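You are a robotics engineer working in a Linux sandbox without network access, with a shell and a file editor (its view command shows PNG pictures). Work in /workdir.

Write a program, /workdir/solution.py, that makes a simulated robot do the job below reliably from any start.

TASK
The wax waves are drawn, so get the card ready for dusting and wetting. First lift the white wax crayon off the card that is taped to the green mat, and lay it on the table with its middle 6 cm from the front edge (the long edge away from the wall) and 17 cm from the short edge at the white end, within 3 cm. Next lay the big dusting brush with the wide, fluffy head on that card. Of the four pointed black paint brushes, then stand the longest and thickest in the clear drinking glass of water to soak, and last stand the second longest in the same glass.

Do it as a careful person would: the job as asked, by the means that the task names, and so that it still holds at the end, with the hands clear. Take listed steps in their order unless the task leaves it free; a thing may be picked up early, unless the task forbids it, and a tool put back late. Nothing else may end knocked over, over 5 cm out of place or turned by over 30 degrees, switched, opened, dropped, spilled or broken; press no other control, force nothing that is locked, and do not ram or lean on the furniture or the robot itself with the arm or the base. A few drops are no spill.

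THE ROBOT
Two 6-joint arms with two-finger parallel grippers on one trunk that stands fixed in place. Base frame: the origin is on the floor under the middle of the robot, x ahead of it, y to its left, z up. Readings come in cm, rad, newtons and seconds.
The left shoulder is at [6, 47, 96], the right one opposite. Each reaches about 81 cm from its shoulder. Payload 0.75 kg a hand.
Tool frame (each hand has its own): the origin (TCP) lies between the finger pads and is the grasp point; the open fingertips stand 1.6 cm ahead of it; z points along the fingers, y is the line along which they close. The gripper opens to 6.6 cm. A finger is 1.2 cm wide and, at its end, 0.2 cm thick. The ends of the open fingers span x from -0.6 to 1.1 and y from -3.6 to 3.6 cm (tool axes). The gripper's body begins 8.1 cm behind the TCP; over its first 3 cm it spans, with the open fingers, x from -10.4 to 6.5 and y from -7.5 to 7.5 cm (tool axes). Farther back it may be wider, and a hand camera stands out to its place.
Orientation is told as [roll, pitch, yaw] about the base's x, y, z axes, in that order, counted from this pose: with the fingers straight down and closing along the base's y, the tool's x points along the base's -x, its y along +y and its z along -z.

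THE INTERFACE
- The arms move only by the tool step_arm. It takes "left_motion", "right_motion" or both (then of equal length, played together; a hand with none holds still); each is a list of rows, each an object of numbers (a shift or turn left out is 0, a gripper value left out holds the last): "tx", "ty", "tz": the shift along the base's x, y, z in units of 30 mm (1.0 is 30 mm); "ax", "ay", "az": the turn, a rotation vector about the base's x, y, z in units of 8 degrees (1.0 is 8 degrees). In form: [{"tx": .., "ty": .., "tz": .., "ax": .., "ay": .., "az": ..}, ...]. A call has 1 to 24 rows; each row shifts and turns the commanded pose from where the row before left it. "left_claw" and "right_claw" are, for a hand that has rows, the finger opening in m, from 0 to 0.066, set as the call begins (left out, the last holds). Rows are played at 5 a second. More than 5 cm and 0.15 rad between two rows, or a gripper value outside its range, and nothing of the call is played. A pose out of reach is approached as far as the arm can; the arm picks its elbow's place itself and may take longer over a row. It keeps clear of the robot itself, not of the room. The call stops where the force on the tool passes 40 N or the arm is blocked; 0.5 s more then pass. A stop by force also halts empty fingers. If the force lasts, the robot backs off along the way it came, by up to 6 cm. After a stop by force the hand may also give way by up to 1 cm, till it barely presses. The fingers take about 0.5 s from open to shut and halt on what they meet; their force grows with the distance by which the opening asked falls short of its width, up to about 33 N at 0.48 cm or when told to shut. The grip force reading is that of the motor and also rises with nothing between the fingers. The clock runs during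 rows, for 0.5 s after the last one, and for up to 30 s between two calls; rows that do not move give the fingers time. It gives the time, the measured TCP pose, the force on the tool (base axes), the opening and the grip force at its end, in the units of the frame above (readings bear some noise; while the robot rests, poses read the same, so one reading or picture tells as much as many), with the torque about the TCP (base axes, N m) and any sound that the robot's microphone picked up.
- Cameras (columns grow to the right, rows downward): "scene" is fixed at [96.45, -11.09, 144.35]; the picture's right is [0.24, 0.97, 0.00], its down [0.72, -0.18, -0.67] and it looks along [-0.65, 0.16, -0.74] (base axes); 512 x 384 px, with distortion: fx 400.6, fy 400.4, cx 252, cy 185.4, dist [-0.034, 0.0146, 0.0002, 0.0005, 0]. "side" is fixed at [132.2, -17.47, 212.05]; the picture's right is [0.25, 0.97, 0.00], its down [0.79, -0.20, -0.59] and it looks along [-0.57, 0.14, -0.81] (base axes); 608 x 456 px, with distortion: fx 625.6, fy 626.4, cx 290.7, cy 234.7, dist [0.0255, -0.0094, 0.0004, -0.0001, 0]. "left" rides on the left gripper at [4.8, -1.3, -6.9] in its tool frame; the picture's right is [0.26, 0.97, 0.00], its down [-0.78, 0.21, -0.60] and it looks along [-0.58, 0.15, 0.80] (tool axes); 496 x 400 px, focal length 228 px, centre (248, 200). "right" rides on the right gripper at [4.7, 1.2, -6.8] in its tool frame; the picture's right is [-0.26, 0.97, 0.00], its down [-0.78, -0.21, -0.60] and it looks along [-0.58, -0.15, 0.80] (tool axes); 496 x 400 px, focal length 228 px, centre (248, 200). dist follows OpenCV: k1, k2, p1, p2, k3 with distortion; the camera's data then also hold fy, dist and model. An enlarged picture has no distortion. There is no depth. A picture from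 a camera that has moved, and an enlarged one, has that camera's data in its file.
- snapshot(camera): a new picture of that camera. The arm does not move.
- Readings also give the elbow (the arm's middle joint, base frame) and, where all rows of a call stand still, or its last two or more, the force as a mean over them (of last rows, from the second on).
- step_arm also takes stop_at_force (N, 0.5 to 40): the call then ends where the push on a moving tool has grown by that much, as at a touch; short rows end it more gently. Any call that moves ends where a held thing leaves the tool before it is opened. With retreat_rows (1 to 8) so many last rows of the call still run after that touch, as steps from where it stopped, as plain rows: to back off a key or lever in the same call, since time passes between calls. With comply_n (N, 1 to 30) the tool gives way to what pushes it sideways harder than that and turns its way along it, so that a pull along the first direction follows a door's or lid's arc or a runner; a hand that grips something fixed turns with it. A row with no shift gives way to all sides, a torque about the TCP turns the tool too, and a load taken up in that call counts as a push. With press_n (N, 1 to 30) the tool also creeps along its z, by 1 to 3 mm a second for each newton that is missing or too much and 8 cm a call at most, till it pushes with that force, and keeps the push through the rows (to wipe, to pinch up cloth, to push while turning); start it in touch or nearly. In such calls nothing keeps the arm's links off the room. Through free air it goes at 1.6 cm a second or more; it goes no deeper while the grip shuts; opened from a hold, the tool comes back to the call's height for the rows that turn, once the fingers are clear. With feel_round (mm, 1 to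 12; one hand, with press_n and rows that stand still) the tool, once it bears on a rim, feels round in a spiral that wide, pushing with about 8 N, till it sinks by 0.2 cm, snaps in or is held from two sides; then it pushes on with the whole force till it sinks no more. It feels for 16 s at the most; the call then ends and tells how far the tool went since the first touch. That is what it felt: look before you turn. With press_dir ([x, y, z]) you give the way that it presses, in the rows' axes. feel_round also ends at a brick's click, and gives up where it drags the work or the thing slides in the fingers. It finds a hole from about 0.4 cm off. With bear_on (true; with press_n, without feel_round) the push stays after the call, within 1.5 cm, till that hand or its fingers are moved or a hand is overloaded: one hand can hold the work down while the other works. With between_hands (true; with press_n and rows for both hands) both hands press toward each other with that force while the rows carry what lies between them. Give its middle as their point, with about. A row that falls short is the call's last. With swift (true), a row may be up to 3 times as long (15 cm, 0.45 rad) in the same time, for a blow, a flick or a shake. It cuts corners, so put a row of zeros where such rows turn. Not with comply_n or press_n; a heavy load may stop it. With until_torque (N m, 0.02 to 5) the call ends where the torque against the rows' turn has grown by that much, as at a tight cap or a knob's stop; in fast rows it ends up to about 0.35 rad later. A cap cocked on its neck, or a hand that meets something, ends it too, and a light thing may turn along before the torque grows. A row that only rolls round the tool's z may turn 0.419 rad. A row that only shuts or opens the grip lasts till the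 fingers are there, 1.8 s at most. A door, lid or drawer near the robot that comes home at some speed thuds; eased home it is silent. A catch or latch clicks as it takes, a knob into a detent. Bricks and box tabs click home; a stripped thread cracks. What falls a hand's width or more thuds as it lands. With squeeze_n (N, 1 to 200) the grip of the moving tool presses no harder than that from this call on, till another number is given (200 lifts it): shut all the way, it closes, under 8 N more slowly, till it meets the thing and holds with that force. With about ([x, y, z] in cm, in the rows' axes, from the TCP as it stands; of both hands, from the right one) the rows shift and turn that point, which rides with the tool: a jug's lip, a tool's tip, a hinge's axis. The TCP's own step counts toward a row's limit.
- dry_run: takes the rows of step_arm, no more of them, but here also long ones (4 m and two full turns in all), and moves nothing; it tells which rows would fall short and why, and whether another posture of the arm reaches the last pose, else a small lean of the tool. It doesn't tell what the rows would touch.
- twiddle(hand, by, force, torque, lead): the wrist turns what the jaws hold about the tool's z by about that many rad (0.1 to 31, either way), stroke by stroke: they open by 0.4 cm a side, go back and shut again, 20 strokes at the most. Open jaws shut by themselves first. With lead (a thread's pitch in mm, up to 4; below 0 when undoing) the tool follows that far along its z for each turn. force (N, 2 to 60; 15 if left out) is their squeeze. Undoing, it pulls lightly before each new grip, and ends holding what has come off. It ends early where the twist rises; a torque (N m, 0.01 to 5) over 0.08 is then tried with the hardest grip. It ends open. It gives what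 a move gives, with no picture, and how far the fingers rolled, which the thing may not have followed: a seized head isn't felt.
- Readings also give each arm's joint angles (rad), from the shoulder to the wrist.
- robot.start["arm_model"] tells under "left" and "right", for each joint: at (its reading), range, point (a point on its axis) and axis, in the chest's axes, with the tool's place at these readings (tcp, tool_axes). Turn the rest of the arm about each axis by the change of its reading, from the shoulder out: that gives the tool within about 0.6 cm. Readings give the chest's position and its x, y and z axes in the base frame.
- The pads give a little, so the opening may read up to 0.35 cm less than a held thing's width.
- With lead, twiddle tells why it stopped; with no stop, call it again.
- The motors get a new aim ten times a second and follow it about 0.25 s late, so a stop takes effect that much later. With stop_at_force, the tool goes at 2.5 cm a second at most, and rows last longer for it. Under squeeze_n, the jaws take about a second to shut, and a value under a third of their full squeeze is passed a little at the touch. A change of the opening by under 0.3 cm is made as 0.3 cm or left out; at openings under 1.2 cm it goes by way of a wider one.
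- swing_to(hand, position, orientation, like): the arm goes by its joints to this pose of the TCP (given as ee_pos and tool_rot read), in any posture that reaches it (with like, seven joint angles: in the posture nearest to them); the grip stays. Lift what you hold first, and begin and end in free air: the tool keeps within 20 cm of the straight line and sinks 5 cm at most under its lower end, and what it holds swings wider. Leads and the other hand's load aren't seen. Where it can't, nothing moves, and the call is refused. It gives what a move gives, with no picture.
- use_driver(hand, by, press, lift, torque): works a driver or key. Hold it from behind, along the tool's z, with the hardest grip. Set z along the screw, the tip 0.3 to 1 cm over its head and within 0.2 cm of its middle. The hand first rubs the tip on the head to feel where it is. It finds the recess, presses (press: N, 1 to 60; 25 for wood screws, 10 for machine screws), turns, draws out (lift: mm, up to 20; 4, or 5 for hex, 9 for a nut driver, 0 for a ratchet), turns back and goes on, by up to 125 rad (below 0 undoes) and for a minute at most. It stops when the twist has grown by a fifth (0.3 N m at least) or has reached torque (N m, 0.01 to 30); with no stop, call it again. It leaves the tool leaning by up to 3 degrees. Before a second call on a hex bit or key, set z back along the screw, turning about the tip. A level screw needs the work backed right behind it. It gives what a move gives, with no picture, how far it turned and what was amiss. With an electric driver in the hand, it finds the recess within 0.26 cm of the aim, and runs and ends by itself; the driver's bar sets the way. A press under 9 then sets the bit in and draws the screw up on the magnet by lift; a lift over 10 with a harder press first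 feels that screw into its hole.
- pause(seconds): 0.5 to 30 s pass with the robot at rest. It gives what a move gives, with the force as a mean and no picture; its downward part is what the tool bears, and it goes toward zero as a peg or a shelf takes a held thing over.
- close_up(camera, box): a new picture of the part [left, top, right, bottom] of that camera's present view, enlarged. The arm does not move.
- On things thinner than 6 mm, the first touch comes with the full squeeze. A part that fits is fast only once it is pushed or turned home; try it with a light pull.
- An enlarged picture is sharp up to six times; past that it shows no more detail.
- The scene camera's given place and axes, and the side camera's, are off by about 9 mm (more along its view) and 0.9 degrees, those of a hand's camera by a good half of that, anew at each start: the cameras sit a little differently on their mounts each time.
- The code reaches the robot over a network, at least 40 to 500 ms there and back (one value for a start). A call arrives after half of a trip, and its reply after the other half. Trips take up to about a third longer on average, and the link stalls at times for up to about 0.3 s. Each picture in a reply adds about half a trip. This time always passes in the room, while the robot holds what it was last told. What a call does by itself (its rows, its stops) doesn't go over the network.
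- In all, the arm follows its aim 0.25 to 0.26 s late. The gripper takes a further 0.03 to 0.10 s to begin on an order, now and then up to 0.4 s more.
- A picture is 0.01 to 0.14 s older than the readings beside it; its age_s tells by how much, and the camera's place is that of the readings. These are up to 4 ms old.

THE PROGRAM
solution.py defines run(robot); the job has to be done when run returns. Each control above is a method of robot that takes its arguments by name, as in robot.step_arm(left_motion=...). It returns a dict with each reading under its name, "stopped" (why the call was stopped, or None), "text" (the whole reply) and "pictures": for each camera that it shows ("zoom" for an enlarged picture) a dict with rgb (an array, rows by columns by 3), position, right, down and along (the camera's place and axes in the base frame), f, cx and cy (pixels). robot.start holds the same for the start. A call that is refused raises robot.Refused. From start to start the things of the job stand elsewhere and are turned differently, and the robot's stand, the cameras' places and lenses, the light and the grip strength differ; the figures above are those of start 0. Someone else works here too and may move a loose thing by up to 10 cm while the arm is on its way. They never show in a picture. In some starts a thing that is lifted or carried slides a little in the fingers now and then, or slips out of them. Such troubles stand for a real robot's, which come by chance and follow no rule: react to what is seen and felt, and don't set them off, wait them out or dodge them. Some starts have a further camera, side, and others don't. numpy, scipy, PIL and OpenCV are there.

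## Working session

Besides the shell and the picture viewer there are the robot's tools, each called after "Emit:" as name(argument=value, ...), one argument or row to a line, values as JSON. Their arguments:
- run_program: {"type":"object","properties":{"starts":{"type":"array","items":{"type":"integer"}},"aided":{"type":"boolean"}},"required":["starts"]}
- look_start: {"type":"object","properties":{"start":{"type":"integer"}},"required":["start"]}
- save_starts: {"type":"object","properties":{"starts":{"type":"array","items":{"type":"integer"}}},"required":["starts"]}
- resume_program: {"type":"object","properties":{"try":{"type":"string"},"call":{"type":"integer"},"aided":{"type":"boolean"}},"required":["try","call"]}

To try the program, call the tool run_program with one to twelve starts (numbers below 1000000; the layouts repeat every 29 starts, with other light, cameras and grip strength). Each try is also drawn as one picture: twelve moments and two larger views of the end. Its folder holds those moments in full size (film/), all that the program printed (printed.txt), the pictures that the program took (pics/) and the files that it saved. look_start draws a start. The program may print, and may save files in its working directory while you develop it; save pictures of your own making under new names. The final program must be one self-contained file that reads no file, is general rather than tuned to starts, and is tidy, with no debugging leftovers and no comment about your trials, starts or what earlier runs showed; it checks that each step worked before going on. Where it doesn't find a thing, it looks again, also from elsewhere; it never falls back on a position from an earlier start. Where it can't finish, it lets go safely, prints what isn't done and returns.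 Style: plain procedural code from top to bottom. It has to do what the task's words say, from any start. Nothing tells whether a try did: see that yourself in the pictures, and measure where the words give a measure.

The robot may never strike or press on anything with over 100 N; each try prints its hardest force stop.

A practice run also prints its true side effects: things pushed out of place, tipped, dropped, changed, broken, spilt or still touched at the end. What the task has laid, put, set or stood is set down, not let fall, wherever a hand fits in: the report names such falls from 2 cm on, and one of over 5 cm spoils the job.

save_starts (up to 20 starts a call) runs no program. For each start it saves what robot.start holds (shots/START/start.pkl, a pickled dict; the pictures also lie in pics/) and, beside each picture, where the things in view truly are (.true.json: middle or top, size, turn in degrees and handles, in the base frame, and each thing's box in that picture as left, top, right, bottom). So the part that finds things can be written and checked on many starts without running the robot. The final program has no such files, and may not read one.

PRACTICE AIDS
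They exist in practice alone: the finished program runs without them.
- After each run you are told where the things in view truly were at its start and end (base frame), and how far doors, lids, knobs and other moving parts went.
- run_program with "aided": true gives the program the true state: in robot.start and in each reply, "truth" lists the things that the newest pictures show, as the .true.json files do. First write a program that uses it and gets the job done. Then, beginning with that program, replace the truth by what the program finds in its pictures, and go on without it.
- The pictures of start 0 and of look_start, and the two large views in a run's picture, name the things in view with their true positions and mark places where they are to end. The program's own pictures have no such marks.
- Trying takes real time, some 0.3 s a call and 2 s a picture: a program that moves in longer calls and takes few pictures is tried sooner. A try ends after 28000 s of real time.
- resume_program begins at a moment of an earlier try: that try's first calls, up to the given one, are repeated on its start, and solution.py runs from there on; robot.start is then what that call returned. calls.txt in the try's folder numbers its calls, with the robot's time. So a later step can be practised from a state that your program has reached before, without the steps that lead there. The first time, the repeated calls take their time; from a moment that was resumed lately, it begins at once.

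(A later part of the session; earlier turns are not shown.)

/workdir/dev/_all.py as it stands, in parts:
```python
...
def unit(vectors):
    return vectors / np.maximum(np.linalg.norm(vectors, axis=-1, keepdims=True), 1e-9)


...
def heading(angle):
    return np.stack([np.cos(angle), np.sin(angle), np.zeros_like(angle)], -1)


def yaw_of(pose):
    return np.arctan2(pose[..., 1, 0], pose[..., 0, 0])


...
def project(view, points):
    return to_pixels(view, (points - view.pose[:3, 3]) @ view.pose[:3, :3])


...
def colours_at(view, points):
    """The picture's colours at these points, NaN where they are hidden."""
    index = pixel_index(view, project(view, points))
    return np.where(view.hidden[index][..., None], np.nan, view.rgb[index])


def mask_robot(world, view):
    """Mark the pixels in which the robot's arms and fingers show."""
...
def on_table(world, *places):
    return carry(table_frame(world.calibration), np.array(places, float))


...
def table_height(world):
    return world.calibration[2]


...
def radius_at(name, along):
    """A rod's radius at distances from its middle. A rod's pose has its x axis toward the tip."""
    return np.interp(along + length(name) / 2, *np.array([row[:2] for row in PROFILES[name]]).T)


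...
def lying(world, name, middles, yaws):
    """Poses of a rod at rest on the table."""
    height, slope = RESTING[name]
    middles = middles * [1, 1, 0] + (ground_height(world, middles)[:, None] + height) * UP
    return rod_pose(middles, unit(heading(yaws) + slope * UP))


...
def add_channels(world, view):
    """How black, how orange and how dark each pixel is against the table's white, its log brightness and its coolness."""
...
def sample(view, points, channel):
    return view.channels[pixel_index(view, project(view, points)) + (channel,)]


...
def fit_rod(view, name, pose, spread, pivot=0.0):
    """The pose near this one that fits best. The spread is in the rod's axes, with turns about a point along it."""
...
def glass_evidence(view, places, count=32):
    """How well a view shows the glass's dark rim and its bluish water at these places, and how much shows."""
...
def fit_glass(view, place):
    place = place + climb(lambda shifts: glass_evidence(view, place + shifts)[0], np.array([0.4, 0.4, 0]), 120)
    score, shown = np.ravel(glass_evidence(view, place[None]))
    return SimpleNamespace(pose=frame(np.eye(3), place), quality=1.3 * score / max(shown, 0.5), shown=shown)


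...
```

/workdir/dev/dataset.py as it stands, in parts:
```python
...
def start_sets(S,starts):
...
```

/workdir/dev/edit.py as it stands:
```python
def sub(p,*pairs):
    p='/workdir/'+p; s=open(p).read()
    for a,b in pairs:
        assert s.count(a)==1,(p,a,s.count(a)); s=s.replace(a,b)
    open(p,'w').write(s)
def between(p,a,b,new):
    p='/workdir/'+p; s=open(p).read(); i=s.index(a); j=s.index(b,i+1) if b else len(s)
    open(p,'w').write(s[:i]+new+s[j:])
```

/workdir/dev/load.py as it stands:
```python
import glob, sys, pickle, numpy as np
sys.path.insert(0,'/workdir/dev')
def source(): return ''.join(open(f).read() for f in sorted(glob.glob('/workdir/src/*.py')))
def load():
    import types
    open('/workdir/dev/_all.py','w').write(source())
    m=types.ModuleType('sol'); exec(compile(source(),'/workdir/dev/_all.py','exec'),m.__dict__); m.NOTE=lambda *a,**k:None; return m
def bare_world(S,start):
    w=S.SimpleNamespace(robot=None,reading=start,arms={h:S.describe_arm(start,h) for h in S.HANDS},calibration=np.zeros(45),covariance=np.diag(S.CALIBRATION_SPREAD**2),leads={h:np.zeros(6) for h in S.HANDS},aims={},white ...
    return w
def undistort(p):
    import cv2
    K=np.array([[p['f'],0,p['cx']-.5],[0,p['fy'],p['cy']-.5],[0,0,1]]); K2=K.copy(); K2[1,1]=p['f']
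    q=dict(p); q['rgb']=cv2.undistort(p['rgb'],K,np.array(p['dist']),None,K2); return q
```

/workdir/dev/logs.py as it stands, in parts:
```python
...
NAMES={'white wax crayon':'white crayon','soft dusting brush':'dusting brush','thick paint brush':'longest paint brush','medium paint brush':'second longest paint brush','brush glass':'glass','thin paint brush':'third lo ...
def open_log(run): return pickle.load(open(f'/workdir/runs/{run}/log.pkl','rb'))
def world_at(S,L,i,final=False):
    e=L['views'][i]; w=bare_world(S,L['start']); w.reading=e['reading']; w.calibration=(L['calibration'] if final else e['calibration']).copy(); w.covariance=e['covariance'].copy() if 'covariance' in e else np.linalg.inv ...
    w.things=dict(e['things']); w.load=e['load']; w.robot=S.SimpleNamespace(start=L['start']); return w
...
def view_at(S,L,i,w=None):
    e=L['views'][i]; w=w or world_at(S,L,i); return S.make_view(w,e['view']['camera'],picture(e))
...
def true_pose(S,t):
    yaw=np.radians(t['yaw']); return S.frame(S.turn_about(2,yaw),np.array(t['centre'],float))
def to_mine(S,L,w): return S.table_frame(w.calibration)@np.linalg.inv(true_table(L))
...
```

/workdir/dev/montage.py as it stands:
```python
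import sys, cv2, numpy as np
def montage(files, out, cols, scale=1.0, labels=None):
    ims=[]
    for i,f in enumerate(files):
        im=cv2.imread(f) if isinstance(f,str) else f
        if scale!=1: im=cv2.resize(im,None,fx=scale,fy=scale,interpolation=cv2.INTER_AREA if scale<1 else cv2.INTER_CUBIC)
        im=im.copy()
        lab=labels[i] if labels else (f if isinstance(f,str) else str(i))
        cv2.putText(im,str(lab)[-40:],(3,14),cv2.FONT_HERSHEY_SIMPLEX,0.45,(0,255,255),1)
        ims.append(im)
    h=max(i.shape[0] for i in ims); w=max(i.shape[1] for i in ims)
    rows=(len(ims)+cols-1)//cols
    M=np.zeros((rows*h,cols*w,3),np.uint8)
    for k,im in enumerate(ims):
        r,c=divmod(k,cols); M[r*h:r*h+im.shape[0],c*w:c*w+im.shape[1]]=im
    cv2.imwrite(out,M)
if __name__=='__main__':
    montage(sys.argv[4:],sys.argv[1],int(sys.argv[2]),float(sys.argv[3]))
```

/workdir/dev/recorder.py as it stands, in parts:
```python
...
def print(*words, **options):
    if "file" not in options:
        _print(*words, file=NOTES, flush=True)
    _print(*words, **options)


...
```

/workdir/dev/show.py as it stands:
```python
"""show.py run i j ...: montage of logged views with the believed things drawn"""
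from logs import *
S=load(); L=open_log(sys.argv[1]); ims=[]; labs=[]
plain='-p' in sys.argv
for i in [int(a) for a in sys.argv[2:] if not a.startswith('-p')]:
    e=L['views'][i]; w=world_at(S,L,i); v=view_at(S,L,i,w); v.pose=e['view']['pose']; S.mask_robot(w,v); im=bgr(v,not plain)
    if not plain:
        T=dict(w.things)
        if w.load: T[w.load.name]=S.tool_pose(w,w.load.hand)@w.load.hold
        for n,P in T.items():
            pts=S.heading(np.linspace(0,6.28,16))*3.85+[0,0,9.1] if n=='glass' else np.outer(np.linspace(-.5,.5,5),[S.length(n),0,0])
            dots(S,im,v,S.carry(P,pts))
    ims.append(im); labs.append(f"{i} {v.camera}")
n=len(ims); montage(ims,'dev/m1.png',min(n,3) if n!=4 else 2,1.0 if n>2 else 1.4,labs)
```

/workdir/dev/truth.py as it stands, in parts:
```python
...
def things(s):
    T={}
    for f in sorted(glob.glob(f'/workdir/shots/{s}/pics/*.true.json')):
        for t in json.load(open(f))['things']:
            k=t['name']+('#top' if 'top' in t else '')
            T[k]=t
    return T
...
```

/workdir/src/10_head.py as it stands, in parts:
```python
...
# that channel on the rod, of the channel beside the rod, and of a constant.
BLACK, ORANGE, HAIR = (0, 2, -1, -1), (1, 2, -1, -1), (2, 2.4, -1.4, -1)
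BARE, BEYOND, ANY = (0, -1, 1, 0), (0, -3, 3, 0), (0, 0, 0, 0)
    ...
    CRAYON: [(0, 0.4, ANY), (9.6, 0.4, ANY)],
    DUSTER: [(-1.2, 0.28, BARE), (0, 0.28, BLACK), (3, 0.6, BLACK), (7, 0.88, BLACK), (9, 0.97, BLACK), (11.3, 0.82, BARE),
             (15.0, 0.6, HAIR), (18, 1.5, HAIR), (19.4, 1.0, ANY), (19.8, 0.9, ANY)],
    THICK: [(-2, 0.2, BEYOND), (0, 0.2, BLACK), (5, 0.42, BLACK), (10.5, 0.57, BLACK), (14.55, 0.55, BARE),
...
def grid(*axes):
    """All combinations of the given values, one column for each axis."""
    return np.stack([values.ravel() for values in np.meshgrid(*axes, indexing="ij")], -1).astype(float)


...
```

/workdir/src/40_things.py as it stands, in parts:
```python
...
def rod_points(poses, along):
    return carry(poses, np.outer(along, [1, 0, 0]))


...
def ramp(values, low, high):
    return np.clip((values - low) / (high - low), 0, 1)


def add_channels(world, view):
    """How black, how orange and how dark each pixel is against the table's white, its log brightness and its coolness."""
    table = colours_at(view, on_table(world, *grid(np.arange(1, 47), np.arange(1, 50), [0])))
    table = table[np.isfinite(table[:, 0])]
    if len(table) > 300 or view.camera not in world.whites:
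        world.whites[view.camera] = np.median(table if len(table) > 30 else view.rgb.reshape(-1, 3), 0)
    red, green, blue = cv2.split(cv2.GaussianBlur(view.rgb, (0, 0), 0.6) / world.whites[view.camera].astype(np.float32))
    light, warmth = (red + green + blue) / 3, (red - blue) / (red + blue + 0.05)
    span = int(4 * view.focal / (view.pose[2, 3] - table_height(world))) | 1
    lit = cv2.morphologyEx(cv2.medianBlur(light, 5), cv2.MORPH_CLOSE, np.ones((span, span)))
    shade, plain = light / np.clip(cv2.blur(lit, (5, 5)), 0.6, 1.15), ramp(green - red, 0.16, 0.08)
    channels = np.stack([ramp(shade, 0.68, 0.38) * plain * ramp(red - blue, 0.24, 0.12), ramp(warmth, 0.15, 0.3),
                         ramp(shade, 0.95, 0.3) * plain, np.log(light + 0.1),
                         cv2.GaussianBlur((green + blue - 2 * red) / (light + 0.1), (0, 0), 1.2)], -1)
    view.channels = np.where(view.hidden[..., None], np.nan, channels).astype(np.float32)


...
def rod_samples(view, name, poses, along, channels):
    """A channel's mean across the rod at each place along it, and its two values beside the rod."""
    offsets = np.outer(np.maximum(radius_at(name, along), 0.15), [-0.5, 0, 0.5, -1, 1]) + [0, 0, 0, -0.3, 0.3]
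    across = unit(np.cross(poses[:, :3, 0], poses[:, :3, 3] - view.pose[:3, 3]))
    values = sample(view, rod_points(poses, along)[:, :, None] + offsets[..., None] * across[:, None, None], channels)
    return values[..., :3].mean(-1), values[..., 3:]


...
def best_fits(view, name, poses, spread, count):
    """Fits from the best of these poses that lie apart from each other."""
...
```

```bash
cd /workdir/dev; OPENBLAS_NUM_THREADS=1 python show.py 012_start1 -p 15 28 29 31 42 60
```

```text
(no output)
```

View /workdir/dev/m1.png

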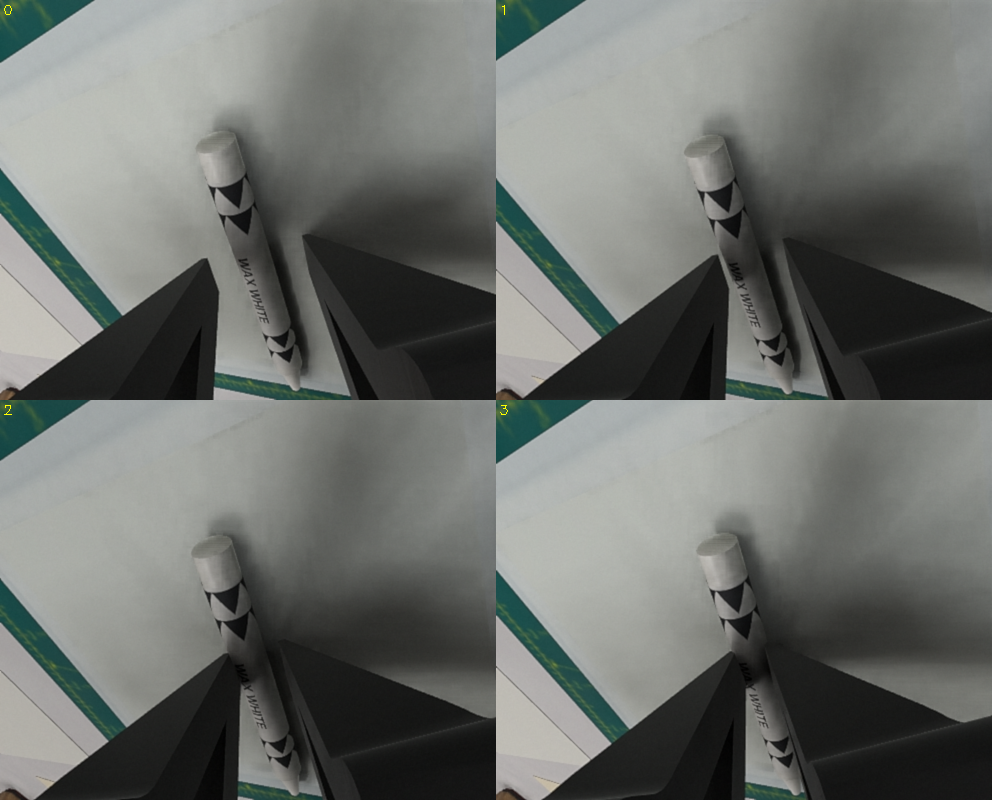

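```bash
cd /workdir; OPENBLAS_NUM_THREADS=1 python dev/show.py 012_start1 -p 15 28 29 31 42 60
```

```text
(no output)
```

View /workdir/dev/m1.png

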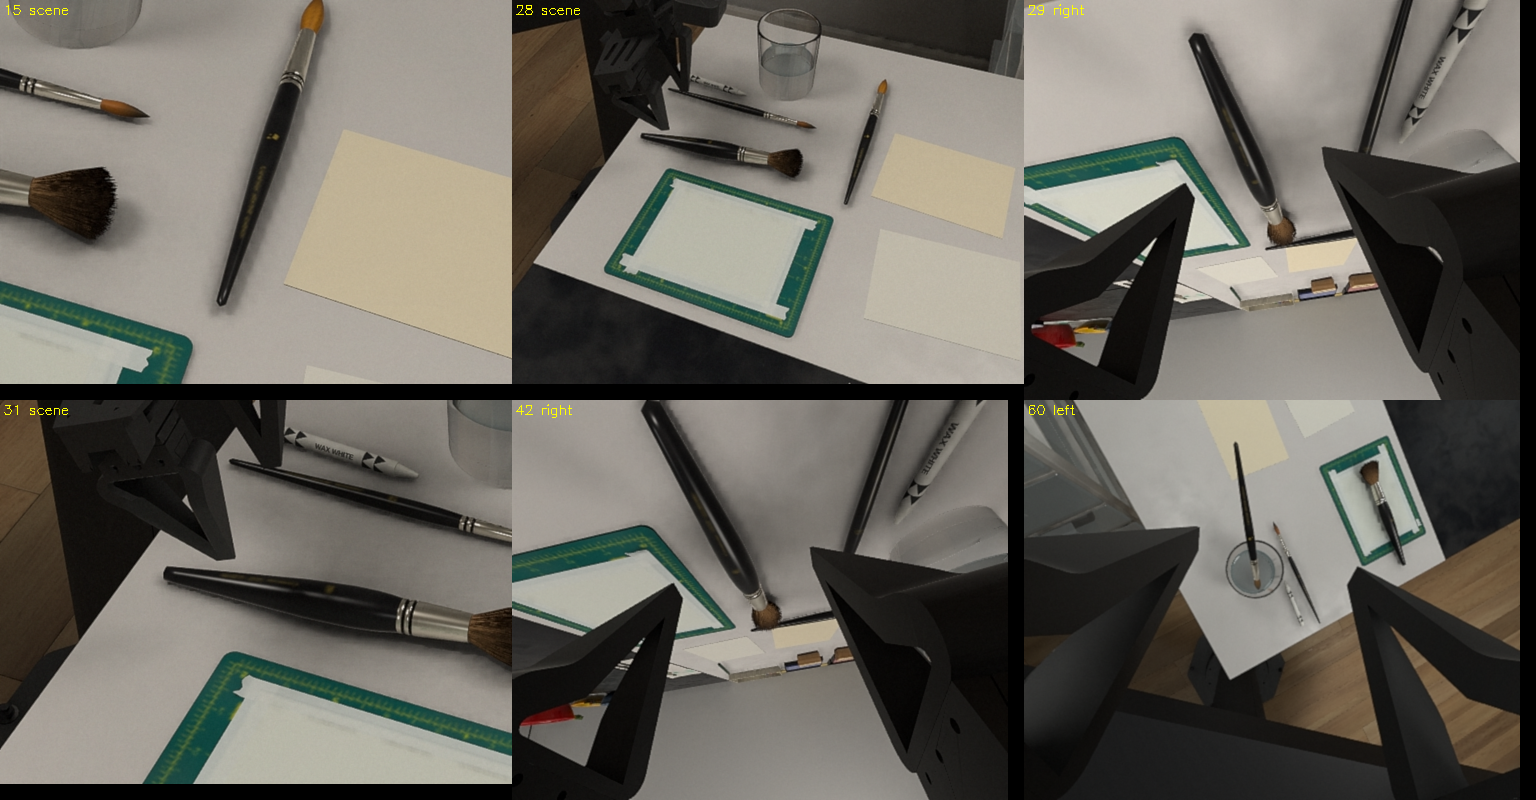

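```bash
cd /workdir; cat > dev/t23.py <<'E'
from dataset import *
S=load(); out=[]
for s,w,views,T in start_sets(S,range(0,40,1)):
  for v in views:
    S.add_channels(w,v)
    n=S.DUSTER; P=T[n]; P=S.lying(w,n,P[None,:3,3],S.yaw_of(P)[None])[0]; f=S.fit_rod(v,n,P,S.LYING_SPREAD)
    if f.shown<.8: continue
    P=f.pose
    ac=S.unit(np.cross(P[:3,0],P[:3,3]-v.pose[:3,3]))
    a,b=np.meshgrid(np.arange(-12,12,.05),np.arange(-2.2,2.2,.05))
    pts=P[:3,3]+a[...,None]*P[:3,0]+b[...,None]*ac
    im=np.nan_to_num(S.colours_at(v,pts))[...,::-1]*1.3; ch=np.nan_to_num(np.stack([S.sample(v,pts,0),S.sample(v,pts,2),S.sample(v,pts,1)],-1))*255
    im=np.clip(np.r_[im,ch],0,255).astype(np.uint8)
    for x in np.arange(-9.9,9.9,.5):
        for sg in (-1,1): cv2.circle(im,(int((x+12)*20),int(44+sg*20*S.radius_at(n,x))),0,(0,0,255),1)
    out.append((f.quality,im,'%d %s %.2f'%(s,v.camera,f.quality)))
out.sort(key=lambda o:o[0]); print(np.array([o[0] for o in out]))
pick=out[:9]+out[-3:]
montage([o[1] for o in pick],'dev/m1.png',3,1,[o[2] for o in pick])
E
OPENBLAS_NUM_THREADS=1 python dev/t23.py
```

```text
[0.51 0.52 0.52 0.56 0.56 0.58 0.6  0.62 0.62 0.63 0.63 0.64 0.64 0.65 0.66 0.66 0.68 0.69 0.7  0.71 0.72 0.72 0.74 0.75 0.75 0.77 0.77 0.8  0.8  0.81 0.82 0.83 0.83 0.83 0.84 0.84 0.84 0.84 0.84
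 0.84 0.85 0.85 0.85 0.85 0.87 0.88 0.9 ]
```

View /workdir/dev/m1.png

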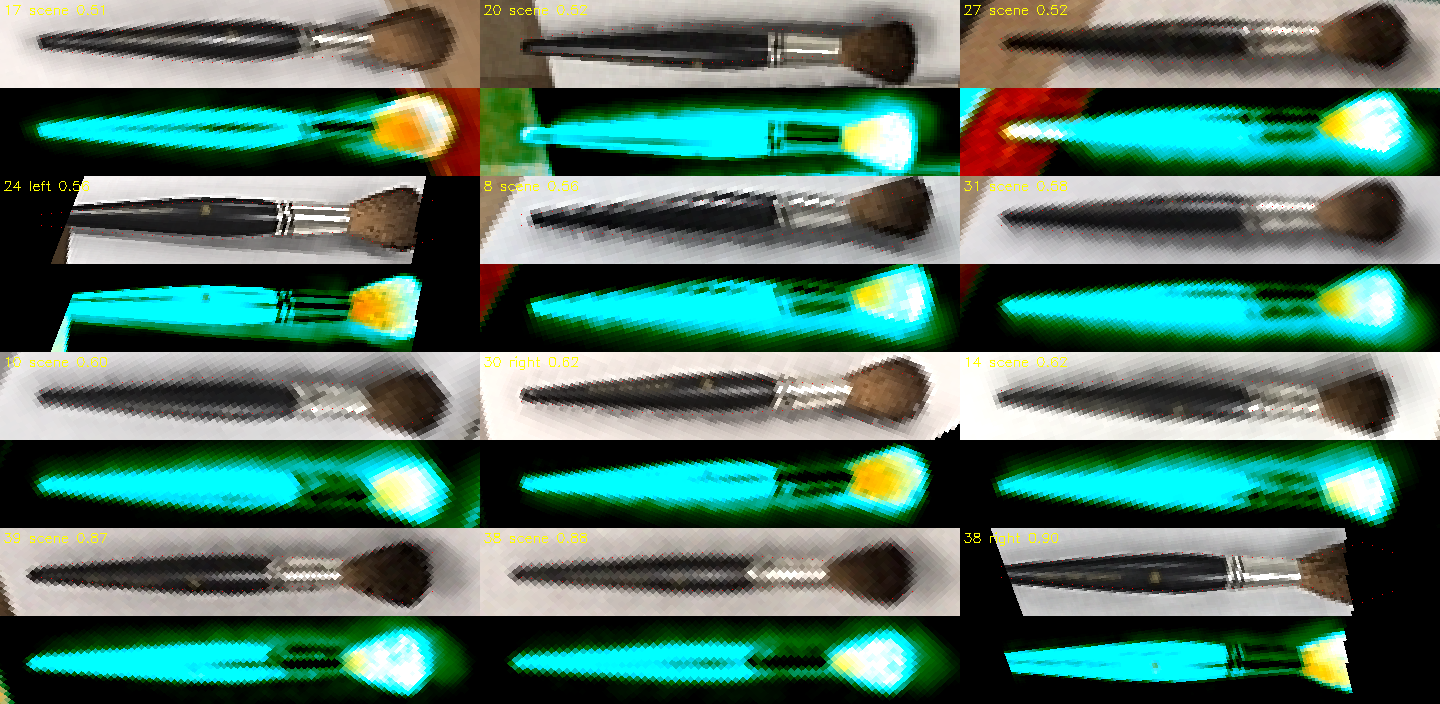

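```bash
cd /workdir; cat > dev/t24.py <<'E'
from dataset import *
S=load(); rows=[]
def sets():
    yield from start_sets(S,range(0,40,1))
    for run in ('012_start0','012_start1','012_start3','012_start4','011_start2'):
        L=open_log(run)
        for i,e in enumerate(L['views']):
            if i<14 or i%2 or (e['load'] and e['load'].name==S.DUSTER): continue
            w=world_at(S,L,i); v=view_at(S,L,i,w); v.pose=e['view']['pose']; S.mask_robot(w,v); M=to_mine(S,L,w)
            yield run+'/%d'%i,w,[v],{NAMES[n]:M@true_pose(S,t) for n,t in e['truth'].items() if n in NAMES}
for s,w,views,T in sets():
  for v in views:
    if S.DUSTER not in T: continue
    S.add_channels(w,v)
    n=S.DUSTER; P=T[n]; P=S.lying(w,n,P[None,:3,3],S.yaw_of(P)[None])[0]; f=S.fit_rod(v,n,P,S.LYING_SPREAD)
    if f.shown<.7: continue
    e=(f.pose[:3,3]-P[:3,3])@P[:3,:3]
    shifts=np.arange(-6,6.1,.5)
    flip=S.best_fits(v,n,S.lying(w,n,S.rod_points(P,shifts),S.yaw_of(P)+np.pi+0*shifts),S.LYING_SPREAD,1)[0]
    th=np.nan
    if S.THICK in T and T[S.THICK][2,3]<80:
        shifts,flips=S.grid(np.arange(-5,5.1,.5),[0,np.pi]).T; Q=T[S.THICK]
        g=S.best_fits(v,n,S.lying(w,n,S.rod_points(Q,shifts),S.yaw_of(Q)+flips),S.LYING_SPREAD,1)[0]
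        if g.shown>.6: th=g.quality
    rows.append([f.quality,e[0],e[1],flip.quality if flip.shown>.6 else np.nan,th,v.camera=='scene'])
    if f.quality<.5: print(s,v.camera,np.array(rows[-1]))
R=np.array(rows)
for sc in (1,0):
    print('scene' if sc else 'hand',(R[:,5]==sc).sum(),'cols: q along across flip thick'); print(np.nanpercentile(R[R[:,5]==sc,:5],[0,5,50,95,100],axis=0))
E
export OPENBLAS_NUM_THREADS=1; python dev/t24.py | tail -14
python - <<'E'
import sys; sys.path.insert(0,'/workdir/dev')
from edit import *
sub('src/10_head.py',("BLACK, ORANGE, HAIR = (0, 2, -1, -1), (1, 2, -1, -1), (2, 2.4, -1.4, -1)","BLACK, ORANGE, JET = (0, 2, -1, -1), (1, 2, -1, -1), (5, 2, -1, -1)"),
("""(0, 0.28, BLACK), (3, 0.6, BLACK), (7, 0.88, BLACK), (9, 0.97, BLACK), (11.3, 0.82, BARE),
             (15.0, 0.6, HAIR), (18, 1.5, HAIR),""","""(0, 0.28, JET), (3, 0.6, JET), (7, 0.88, JET), (9, 0.97, JET), (11.3, 0.82, BARE),
             (15.0, 0.6, ORANGE), (18, 1.5, ORANGE),"""))
sub('src/40_things.py',("(0, 0), 1.2)], -1)","(0, 0), 1.2), ramp(shade, 0.5, 0.3) * plain], -1)"))
E
python dev/t24.py | tail -24
```

```text
012_start3/20 left [0.39 0.39 0.3  0.4  0.49 0.  ]
011_start2/42 left [ 0.26 -0.37  0.09  0.14   nan  0.  ]
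scene 75 cols: q along across flip thick
[[ 0.47 -0.51 -0.48 -0.16  0.46]
 [ 0.5  -0.23 -0.36  0.03  0.49]
 [ 0.74  0.28 -0.16  0.25  0.59]
 [ 0.86  0.64  0.29  0.48  0.67]
 [ 0.97  0.86  0.56  0.56  0.68]]
hand 55 cols: q along across flip thick
[[ 0.26 -2.79 -0.25  0.01  0.33]
 [ 0.5  -0.49 -0.19  0.02  0.34]
 [ 0.63  0.24  0.16  0.21  0.5 ]
 [ 0.87  1.42  0.39  0.56  0.78]
 [ 0.99  1.64  0.53  0.59  0.86]]
17 scene [ 0.47 -0.13  0.23  0.01  0.46  1.  ]
24 right [0.4  1.3  0.19 0.42  nan 0.  ]
012_start0/30 right [ 0.49  0.37 -0.04  0.1   0.22  0.  ]
012_start0/38 right [ 0.41  0.77 -0.18 -0.1   0.27  0.  ]
012_start0/42 right [ 0.44  1.29 -0.2   0.05   nan  0.  ]
012_start0/48 right [ 0.41  0.93 -0.17  0.13   nan  0.  ]
012_start0/70 right [ 0.43  0.96 -0.17  0.06   nan  0.  ]
012_start3/24 right [0.49 0.78 0.08 0.12 0.15 0.  ]
012_start3/32 right [ 0.42  0.83 -0.08 -0.04  0.18  0.  ]
012_start3/36 right [ 0.41  1.62 -0.06  0.29   nan  0.  ]
011_start2/42 left [ 0.46  0.66  0.02 -0.16   nan  0.  ]
scene 75 cols: q along across flip thick
[[ 0.47 -0.14 -0.37 -0.32  0.17]
 [ 0.54 -0.06 -0.34 -0.27  0.25]
 [ 0.75  0.25 -0.1   0.08  0.42]
 [ 0.85  0.79  0.2   0.45  0.54]
 [ 0.99  1.21  0.38  0.57  0.74]]
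hand 55 cols: q along across flip thick
[[ 0.4  -0.17 -0.21 -0.16  0.09]
 [ 0.41  0.05 -0.19 -0.03  0.11]
 [ 0.69  0.81  0.08  0.21  0.24]
 [ 0.9   1.57  0.28  0.57  0.49]
 [ 0.93  2.33  0.35  0.6   0.62]]
```

```bash
cd /workdir; cat > dev/t25.py <<'E'
from dataset import *
S=load(); out=[]
print({n:sorted({tuple(TR.things(s)[n]['size']) for s in range(40) if n in TR.things(s)}) for n in NAMES})
for run,i in (('012_start1',28),('012_start1',31),('012_start1',29),('012_start1',60),('012_start4',24),('012_start4',25),('012_start4',28),('012_start3',25),('011_start2',20),('011_start2',21)):
    L=open_log(run); e=L['views'][i]; w=world_at(S,L,i); v=view_at(S,L,i,w); v.pose=e['view']['pose']; M=to_mine(S,L,w)
    n=S.DUSTER; P=M@true_pose(S,e['truth']['soft dusting brush']); P=S.lying(w,n,P[None,:3,3],S.yaw_of(P)[None])[0]
    ac=S.unit(np.cross(P[:3,0],P[:3,3]-v.pose[:3,3]))
    a,b=np.meshgrid(np.arange(-12,12,.033),np.arange(-2.2,2.2,.033))
    pts=P[:3,3]+a[...,None]*P[:3,0]+b[...,None]*ac
    im=np.clip(np.nan_to_num(S.colours_at(v,pts))[...,::-1]*1.3,0,255).astype(np.uint8)
    for x in np.arange(-9.9,10,.3):
        for sg in (-1,1): cv2.circle(im,(int((x+12)/.033),int((2.2+sg*S.radius_at(n,x))/.033)),0,(0,0,255),1)
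    for k in (0,11.3,15,19.4): cv2.line(im,(int((k+2.1)/.033),0),(int((k+2.1)/.033),20),(255,0,0),1)
    out.append((im,'%s %d %s'%(run,i,v.camera)))
montage([o[0] for o in out],'dev/m1.png',2,1,[o[1] for o in out])
E
OPENBLAS_NUM_THREADS=1 python dev/t25.py
```

```text
{'white wax crayon': [(8.8, 0.8, 0.8)], 'soft dusting brush': [(19.8, 3.1, 3.1)], 'thick paint brush': [(22.5, 1.1, 1.1)], 'medium paint brush': [(20.0, 0.9, 0.9)], 'brush glass': [(8.0, 7.8, 9.2)], 'thin paint brush': [(18.2, 0.6, 0.6)]}
```

View /workdir/dev/m1.png

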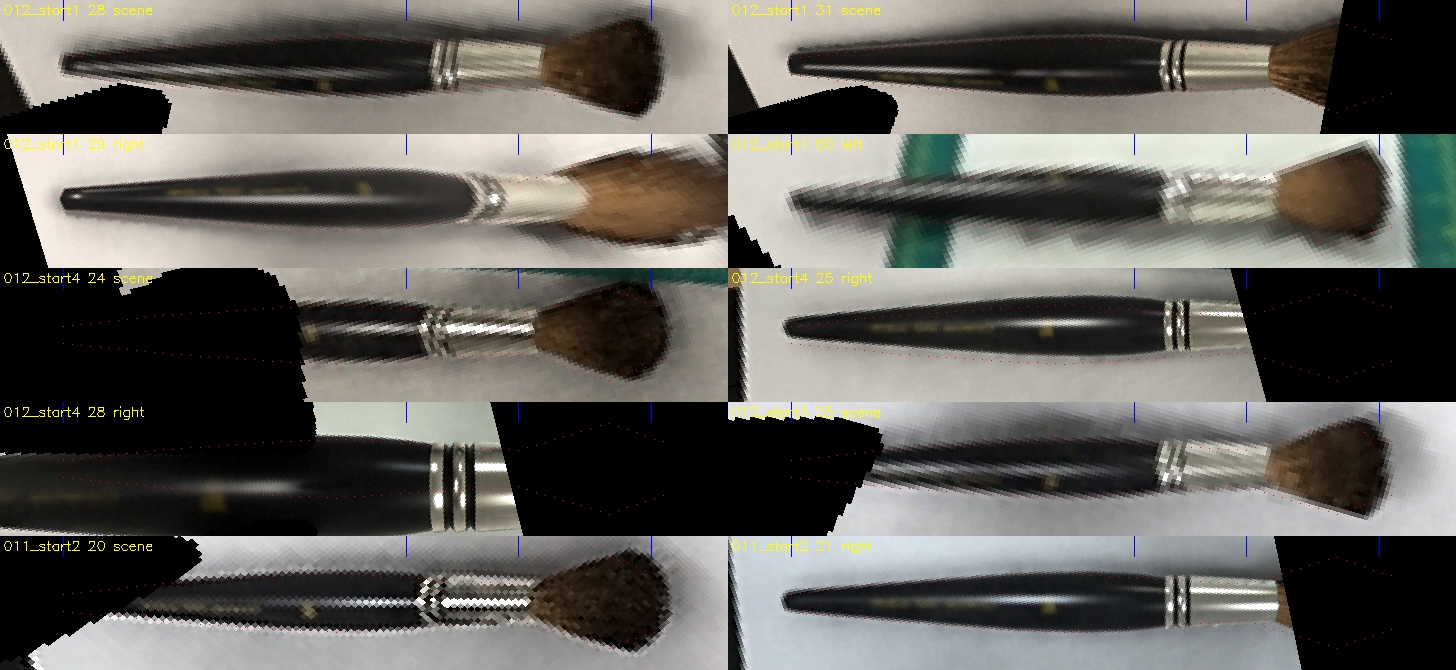

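```bash
cd /workdir; export OPENBLAS_NUM_THREADS=1; python - <<'E'
import sys; sys.path.insert(0,'/workdir/dev')
from edit import *
sub('src/10_head.py',("""(9, 0.97, JET), (11.3, 0.82, BARE),
             (15.0, 0.6, ORANGE), (18, 1.5, ORANGE), (19.4, 1.0, ANY), (19.8, 0.9, ANY)]""","""(9, 0.97, JET), (12.2, 0.8, BARE),
             (15.8, 0.65, ORANGE), (18.9, 1.55, ORANGE), (19.4, 1.4, ANY), (19.8, 0.9, ANY)]"""))
E
python dev/t24.py | tail -18
python - <<'E'
import sys; sys.path.insert(0,'/workdir/dev')
from edit import *
sub('src/40_things.py',("""    offsets = np.outer(np.maximum(radius_at(name, along), 0.15), [-0.5, 0, 0.5, -1, 1]) + [0, 0, 0, -0.3, 0.3]
""","""    radii = np.maximum(radius_at(name, along), 0.15)
    offsets = np.outer(np.maximum(radii / 2, radii - 0.28), [-1, 0, 1, 0, 0]) + np.outer(radii + 0.3, [0, 0, 0, -1, 1])
"""))
E
python dev/t24.py | tail -18
```

```text
24 right [0.5  0.34 0.01 0.4   nan 0.  ]
scene 75 cols: q along across flip thick
[[ 0.6  -0.3  -0.39 -0.26  0.19]
 [ 0.66 -0.26 -0.34 -0.19  0.29]
 [ 0.85 -0.04 -0.1   0.14  0.49]
 [ 0.93  0.12  0.18  0.46  0.61]
 [ 1.    0.22  0.36  0.58  0.77]]
hand 53 cols: q along across flip thick
[[ 0.5  -0.16 -0.33 -0.09  0.11]
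 [ 0.55 -0.08 -0.21  0.05  0.11]
 [ 0.77  0.27  0.08  0.25  0.28]
 [ 0.93  0.81  0.29  0.58  0.58]
 [ 0.95  1.38  0.4   0.64  0.65]]
24 right [0.49 0.38 0.09 0.39  nan 0.  ]
012_start1/72 left [0.49 0.26 0.17 0.03  nan 0.  ]
011_start2/42 left [ 0.46  0.36 -0.15 -0.1    nan  0.  ]
scene 75 cols: q along across flip thick
[[ 0.57 -0.23 -0.34 -0.26 -0.01]
 [ 0.62 -0.2  -0.29 -0.19  0.05]
 [ 0.81  0.01 -0.13  0.01  0.19]
 [ 0.94  0.31  0.16  0.35  0.33]
 [ 1.    0.39  0.39  0.51  0.44]]
hand 53 cols: q along across flip thick
[[ 0.46 -0.16 -0.32 -0.1  -0.05]
 [ 0.5  -0.05 -0.23 -0.01 -0.02]
 [ 0.7   0.34 -0.01  0.17  0.06]
 [ 0.92  0.83  0.23  0.48  0.28]
 [ 0.96  0.96  0.34  0.58  0.51]]
```

```bash
cd /workdir; cat > dev/t26.py <<'E'
from logs import *
S=load(); out=[]
for run,i in (('012_start1',11),('012_start1',57),('012_start1',61),('012_start1',83),('012_start0',41),('012_start0',44),('012_start0',60),('012_start4',40),('012_start4',41),('012_start3',43),('012_start3',44),('011_start2',35)):
    L=open_log(run); e=L['views'][i]; w=world_at(S,L,i); v=view_at(S,L,i,w); v.pose=e['view']['pose']; S.mask_robot(w,v); M=to_mine(S,L,w); S.add_channels(w,v)
    P=(M@true_pose(S,e['truth']['brush glass']))[:3,3]; P[2]=S.table_height(w)
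    f=S.fit_glass(v,P); P=f.pose[:3,3]
    count=32; ring=S.heading(np.arange(count)*2*np.pi/count)[:,None]
    rim=ring*(S.GLASS_RIM+np.array([[0],[-.45],[.45]]))+S.GLASS_HEIGHT*S.UP; water=ring*(S.WATER_RADIUS+np.array([[-.5],[.5]]))+S.WATER_LEVEL*S.UP
    light,cool=S.sample(v,P+rim,3),S.sample(v,P+water,4)
    ridge=np.clip((light[...,1:].min(-1)-light[...,0])/.2,-.3,1); tint=np.clip((cool[...,0]-cool[...,1])/.08,-1,1)*(cool[...,0]<.5)
    c=S.project(v,P+5*S.UP); sc=np.linalg.norm(S.project(v,P+5*S.UP+v.pose[:3,0])-c); k=22/sc
    A=np.array([[k,0,170-k*(c[0]-.5)],[0,k,170-k*(c[1]-.5)]]); im=cv2.warpAffine(np.clip(v.rgb[...,::-1]*1.3,0,255).astype(np.uint8),A,(340,340))
    for pts,val in ((rim[:,0],ridge),(water.mean(1),tint)):
        for p,x in zip(S.project(v,P+pts),val):
            if np.isfinite(x): cv2.circle(im,tuple(int(a) for a in A@np.r_[p-.5,1]),2,(0,int(255*max(x,0)),int(255*(1-max(x,0)))),-1)
    out.append((im,'%s %d %s q%.2f r%.2f t%.2f'%(run[-1:],i,v.camera,f.quality,np.nanmean(ridge),np.nanmean(tint))))
montage([o[0] for o in out],'dev/m1.png',4,1,[o[1] for o in out])
E
OPENBLAS_NUM_THREADS=1 python dev/t26.py 2>&1 | tail -3
```

```text
    P=(M@true_pose(S,e['truth']['brush glass']))[:3,3]; P[2]=S.table_height(w)
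                     ~~~~~~~~~~^^^^^^^^^^^^^^^
KeyError: 'brush glass'
```

View /workdir/dev/m1.png

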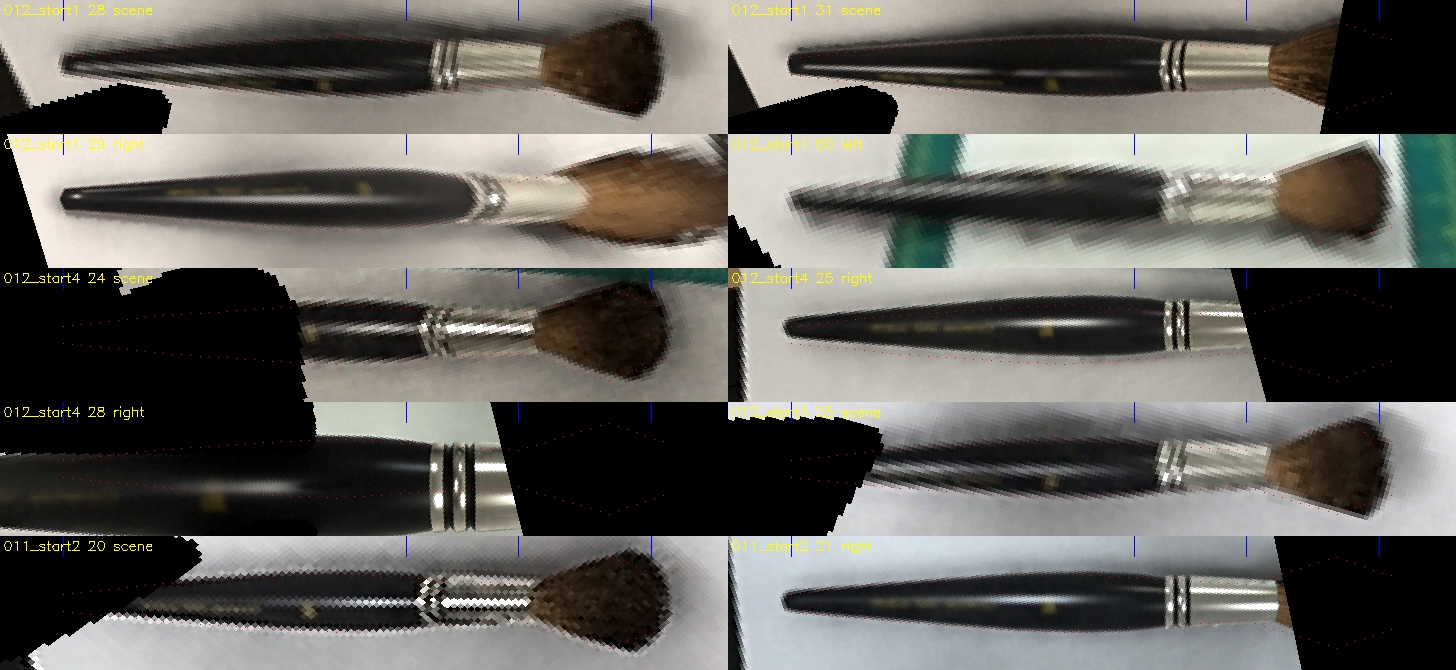

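```bash
cd /workdir; sed -i "s/P=(M@true_pose(S,e\['truth'\]\['brush glass'\]))\[:3,3\]; P\[2\]=S.table_height(w)/P=L['views'][-1]['things']['glass'][:3,3]/" dev/t26.py; OPENBLAS_NUM_THREADS=1 python dev/t26.py 2>&1 | tail -3
```

```text
/workdir/dev/t26.py:16: RuntimeWarning: Mean of empty slice
  out.append((im,'%s %d %s q%.2f r%.2f t%.2f'%(run[-1:],i,v.camera,f.quality,np.nanmean(ridge),np.nanmean(tint))))
```

View /workdir/dev/m1.png

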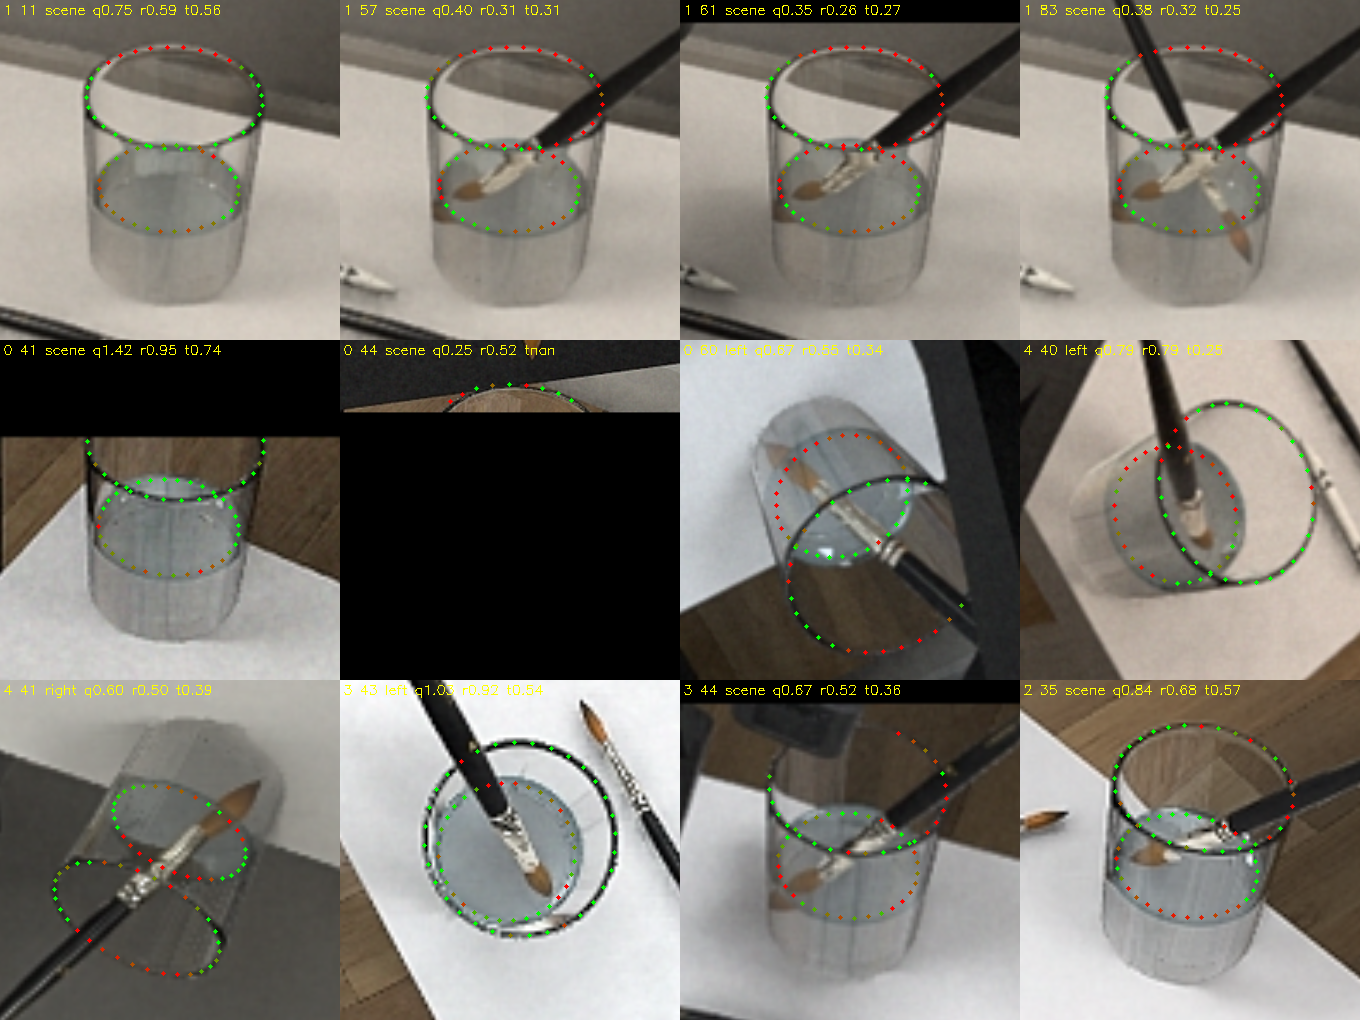

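```bash
cd /workdir; cat > dev/t27.py <<'E'
from dataset import *
S=load(); 
def sets():
    yield from start_sets(S,range(0,40,2))
    for run in ('012_start0','012_start1','012_start3','012_start4','011_start2'):
        L=open_log(run); G=L['views'][-1]['things']['glass']
        for i,e in enumerate(L['views']):
            if i<14 or (i%2 and i<40): continue
            w=world_at(S,L,i); v=view_at(S,L,i,w); v.pose=e['view']['pose']; S.mask_robot(w,v)
            yield run+'/%d'%i,w,[v],{'glass':G}
D=[]
for s,w,views,T in sets():
  for v in views:
    if 'glass' not in T: continue
    S.add_channels(w,v); P=T['glass'][:3,3].copy(); P[2]=S.table_height(w)
    if S.glass_evidence(v,P[None])[1][0]>.7: v.rgb=None; D.append((s,w,v,P))
def variant(bright,R,level,neg,gap=.45,wt=1):
    def ev(view,places,count=32):
        ring=S.heading(np.arange(count)*2*np.pi/count)[:,None]
        rim=ring*(S.GLASS_RIM+np.array([[0],[-gap],[gap]]))+S.GLASS_HEIGHT*S.UP; water=ring*(R+np.array([[-.5],[.5]]))+level*S.UP
        light,cool=S.sample(view,places[:,None,None]+rim,3),S.sample(view,places[:,None,None]+water,4)
        d=light[...,1:]-light[...,:1]
        ridge=np.clip(np.maximum(d.min(-1),bright*(-d).min(-1) if bright else -9)/.2,neg,1); tint=np.clip((cool[...,0]-cool[...,1])/.08,-1,1)*(cool[...,0]<.5)
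        return (2*np.nansum(ridge,-1)+wt*np.nansum(tint,-1))/((2+wt)*count),np.isfinite(ridge).mean(-1)
    return ev
for args in ((0,3.2,4,-.3),(1,3.2,4,-.3),(1,3.5,4,-.3),(1,3.5,4.3,-.3),(1,3.7,4,-.3),(.5,3.5,4,-.3),(1,3.5,4,0),(1,3.5,4,-.3,.35),(1,3.5,4,-.3,.45,2)):
    S.glass_evidence=variant(*args); rows=[]
    for s,w,v,P in D:
        f=S.fit_glass(v,P); places=S.on_table(w,*S.grid(np.arange(0,50,.4),np.arange(0,45,.4),[0])); places=places[np.linalg.norm(places-P,axis=1)>2]
        g=S.fit_glass(v,places[S.glass_evidence(v,places,16)[0].argmax()]); rows.append([f.quality,g.quality,f.quality-g.quality,np.linalg.norm(f.pose[:3,3]-P)])
    R=np.array(rows); print(args,len(R),'true',np.percentile(R[:,0],[0,5,50]),'false',np.percentile(R[:,1],[50,95,100]),'diff',np.percentile(R[:,2],[0,5,50]),'err',np.percentile(R[:,3],[50,95,100]))
E
OPENBLAS_NUM_THREADS=1 python dev/t27.py 2>&1 | tail -13
```

```text
(0, 3.2, 4, -0.3) 151 true [0.08 0.38 0.81] false [0.25 0.42 1.01] diff [-0.18  0.09  0.56] err [0.17 0.4  2.34]
(1, 3.2, 4, -0.3) 151 true [0.15 0.53 0.9 ] false [0.35 0.64 1.05] diff [-0.22  0.    0.5 ] err [0.17 0.43 2.36]
(1, 3.5, 4, -0.3) 151 true [0.19 0.63 1.  ] false [0.33 0.56 1.12] diff [-0.13  0.11  0.62] err [0.17 0.43 2.37]
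(1, 3.5, 4.3, -0.3) 151 true [0.2  0.6  0.98] false [0.35 0.7  1.16] diff [-0.11  0.07  0.58] err [0.17 0.46 2.27]
(1, 3.7, 4, -0.3) 151 true [0.23 0.63 0.99] false [0.33 0.51 1.11] diff [-0.    0.22  0.64] err [0.15 0.44 2.36]
(0.5, 3.5, 4, -0.3) 151 true [0.19 0.6  0.98] false [0.31 0.54 1.04] diff [-0.14  0.16  0.62] err [0.15 0.43 2.36]
(1, 3.5, 4, 0) 151 true [0.27 0.65 1.01] false [0.37 0.61 1.13] diff [-0.05  0.1   0.6 ] err [0.17 0.43 2.36]
(1, 3.5, 4, -0.3, 0.35) 151 true [0.18 0.55 0.98] false [0.3  0.51 1.03] diff [-0.11  0.16  0.66] err [0.18 0.41 2.34]
(1, 3.5, 4, -0.3, 0.45, 2) 151 true [0.21 0.63 0.97] false [0.4  0.67 1.16] diff [-0.16  0.17  0.54] err [0.17 0.43 2.37]
```

```bash
cd /workdir; python - <<'E'
import re
s=open('dev/t27.py').read()
s=s.replace("np.isfinite(ridge).mean(-1)","(2*np.isfinite(ridge).mean(-1)+wt*np.isfinite(tint).mean(-1))/(2+wt)")
s=re.sub(r"for args in .*:\n","for args in ((.6,3.7,4,-.3),(.6,3.85,4,-.3),(.6,3.7,3.8,-.3),(.6,3.7,4,-.3,.4)):\n",s)
s+="""    if args==(.6,3.7,4,-.3):
        for d,r in zip(D,R):
            if r[0]<.6 or r[1]>.45 or r[3]>.6: print('   ',d[0],d[2].camera,r)
"""
open('dev/t27.py','w').write(s)
E
OPENBLAS_NUM_THREADS=1 python dev/t27.py 2>&1 | tail -33
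```

```text
(0.6, 3.7, 4, -0.3) 151 true [0.22 0.62 0.98] false [0.32 0.45 1.11] diff [-0.05  0.24  0.66] err [0.16 0.43 2.34]
    6 left [1.24 0.45 0.79 0.25]
    10 scene [0.52 0.25 0.26 0.13]
    22 left [1.11 0.31 0.79 0.86]
    26 left [ 1.    1.02 -0.02  2.34]
    012_start0/54 right [0.55 0.41 0.14 0.1 ]
    012_start0/70 right [0.45 0.39 0.06 0.36]
    012_start1/44 left [1.11 1.08 0.02 0.21]
    012_start1/46 scene [1.19 0.89 0.3  0.2 ]
    012_start1/48 left [1.11 1.11 0.   0.14]
    012_start3/50 right [0.98 0.66 0.31 0.35]
    012_start3/54 left [1.12 0.48 0.64 0.12]
    012_start4/46 right [0.57 0.25 0.32 0.53]
    012_start4/48 scene [1.15 0.6  0.55 0.11]
    012_start4/49 right [0.87 0.37 0.51 0.68]
    011_start2/41 right [0.53 0.24 0.29 0.16]
    011_start2/47 right [ 0.22  0.27 -0.05  0.35]
(0.6, 3.85, 4, -0.3) 151 true [0.23 0.6  0.95] false [0.32 0.54 1.06] diff [-0.05  0.09  0.62] err [0.15 0.42 2.33]
(0.6, 3.7, 3.8, -0.3) 151 true [0.21 0.58 0.98] false [0.32 0.46 1.12] diff [-0.11  0.15  0.64] err [0.17 0.45 2.34]
(0.6, 3.7, 4, -0.3, 0.4) 151 true [0.22 0.6  0.98] false [0.31 0.43 1.03] diff [-0.01  0.28  0.66] err [0.16 0.43 2.36]
```

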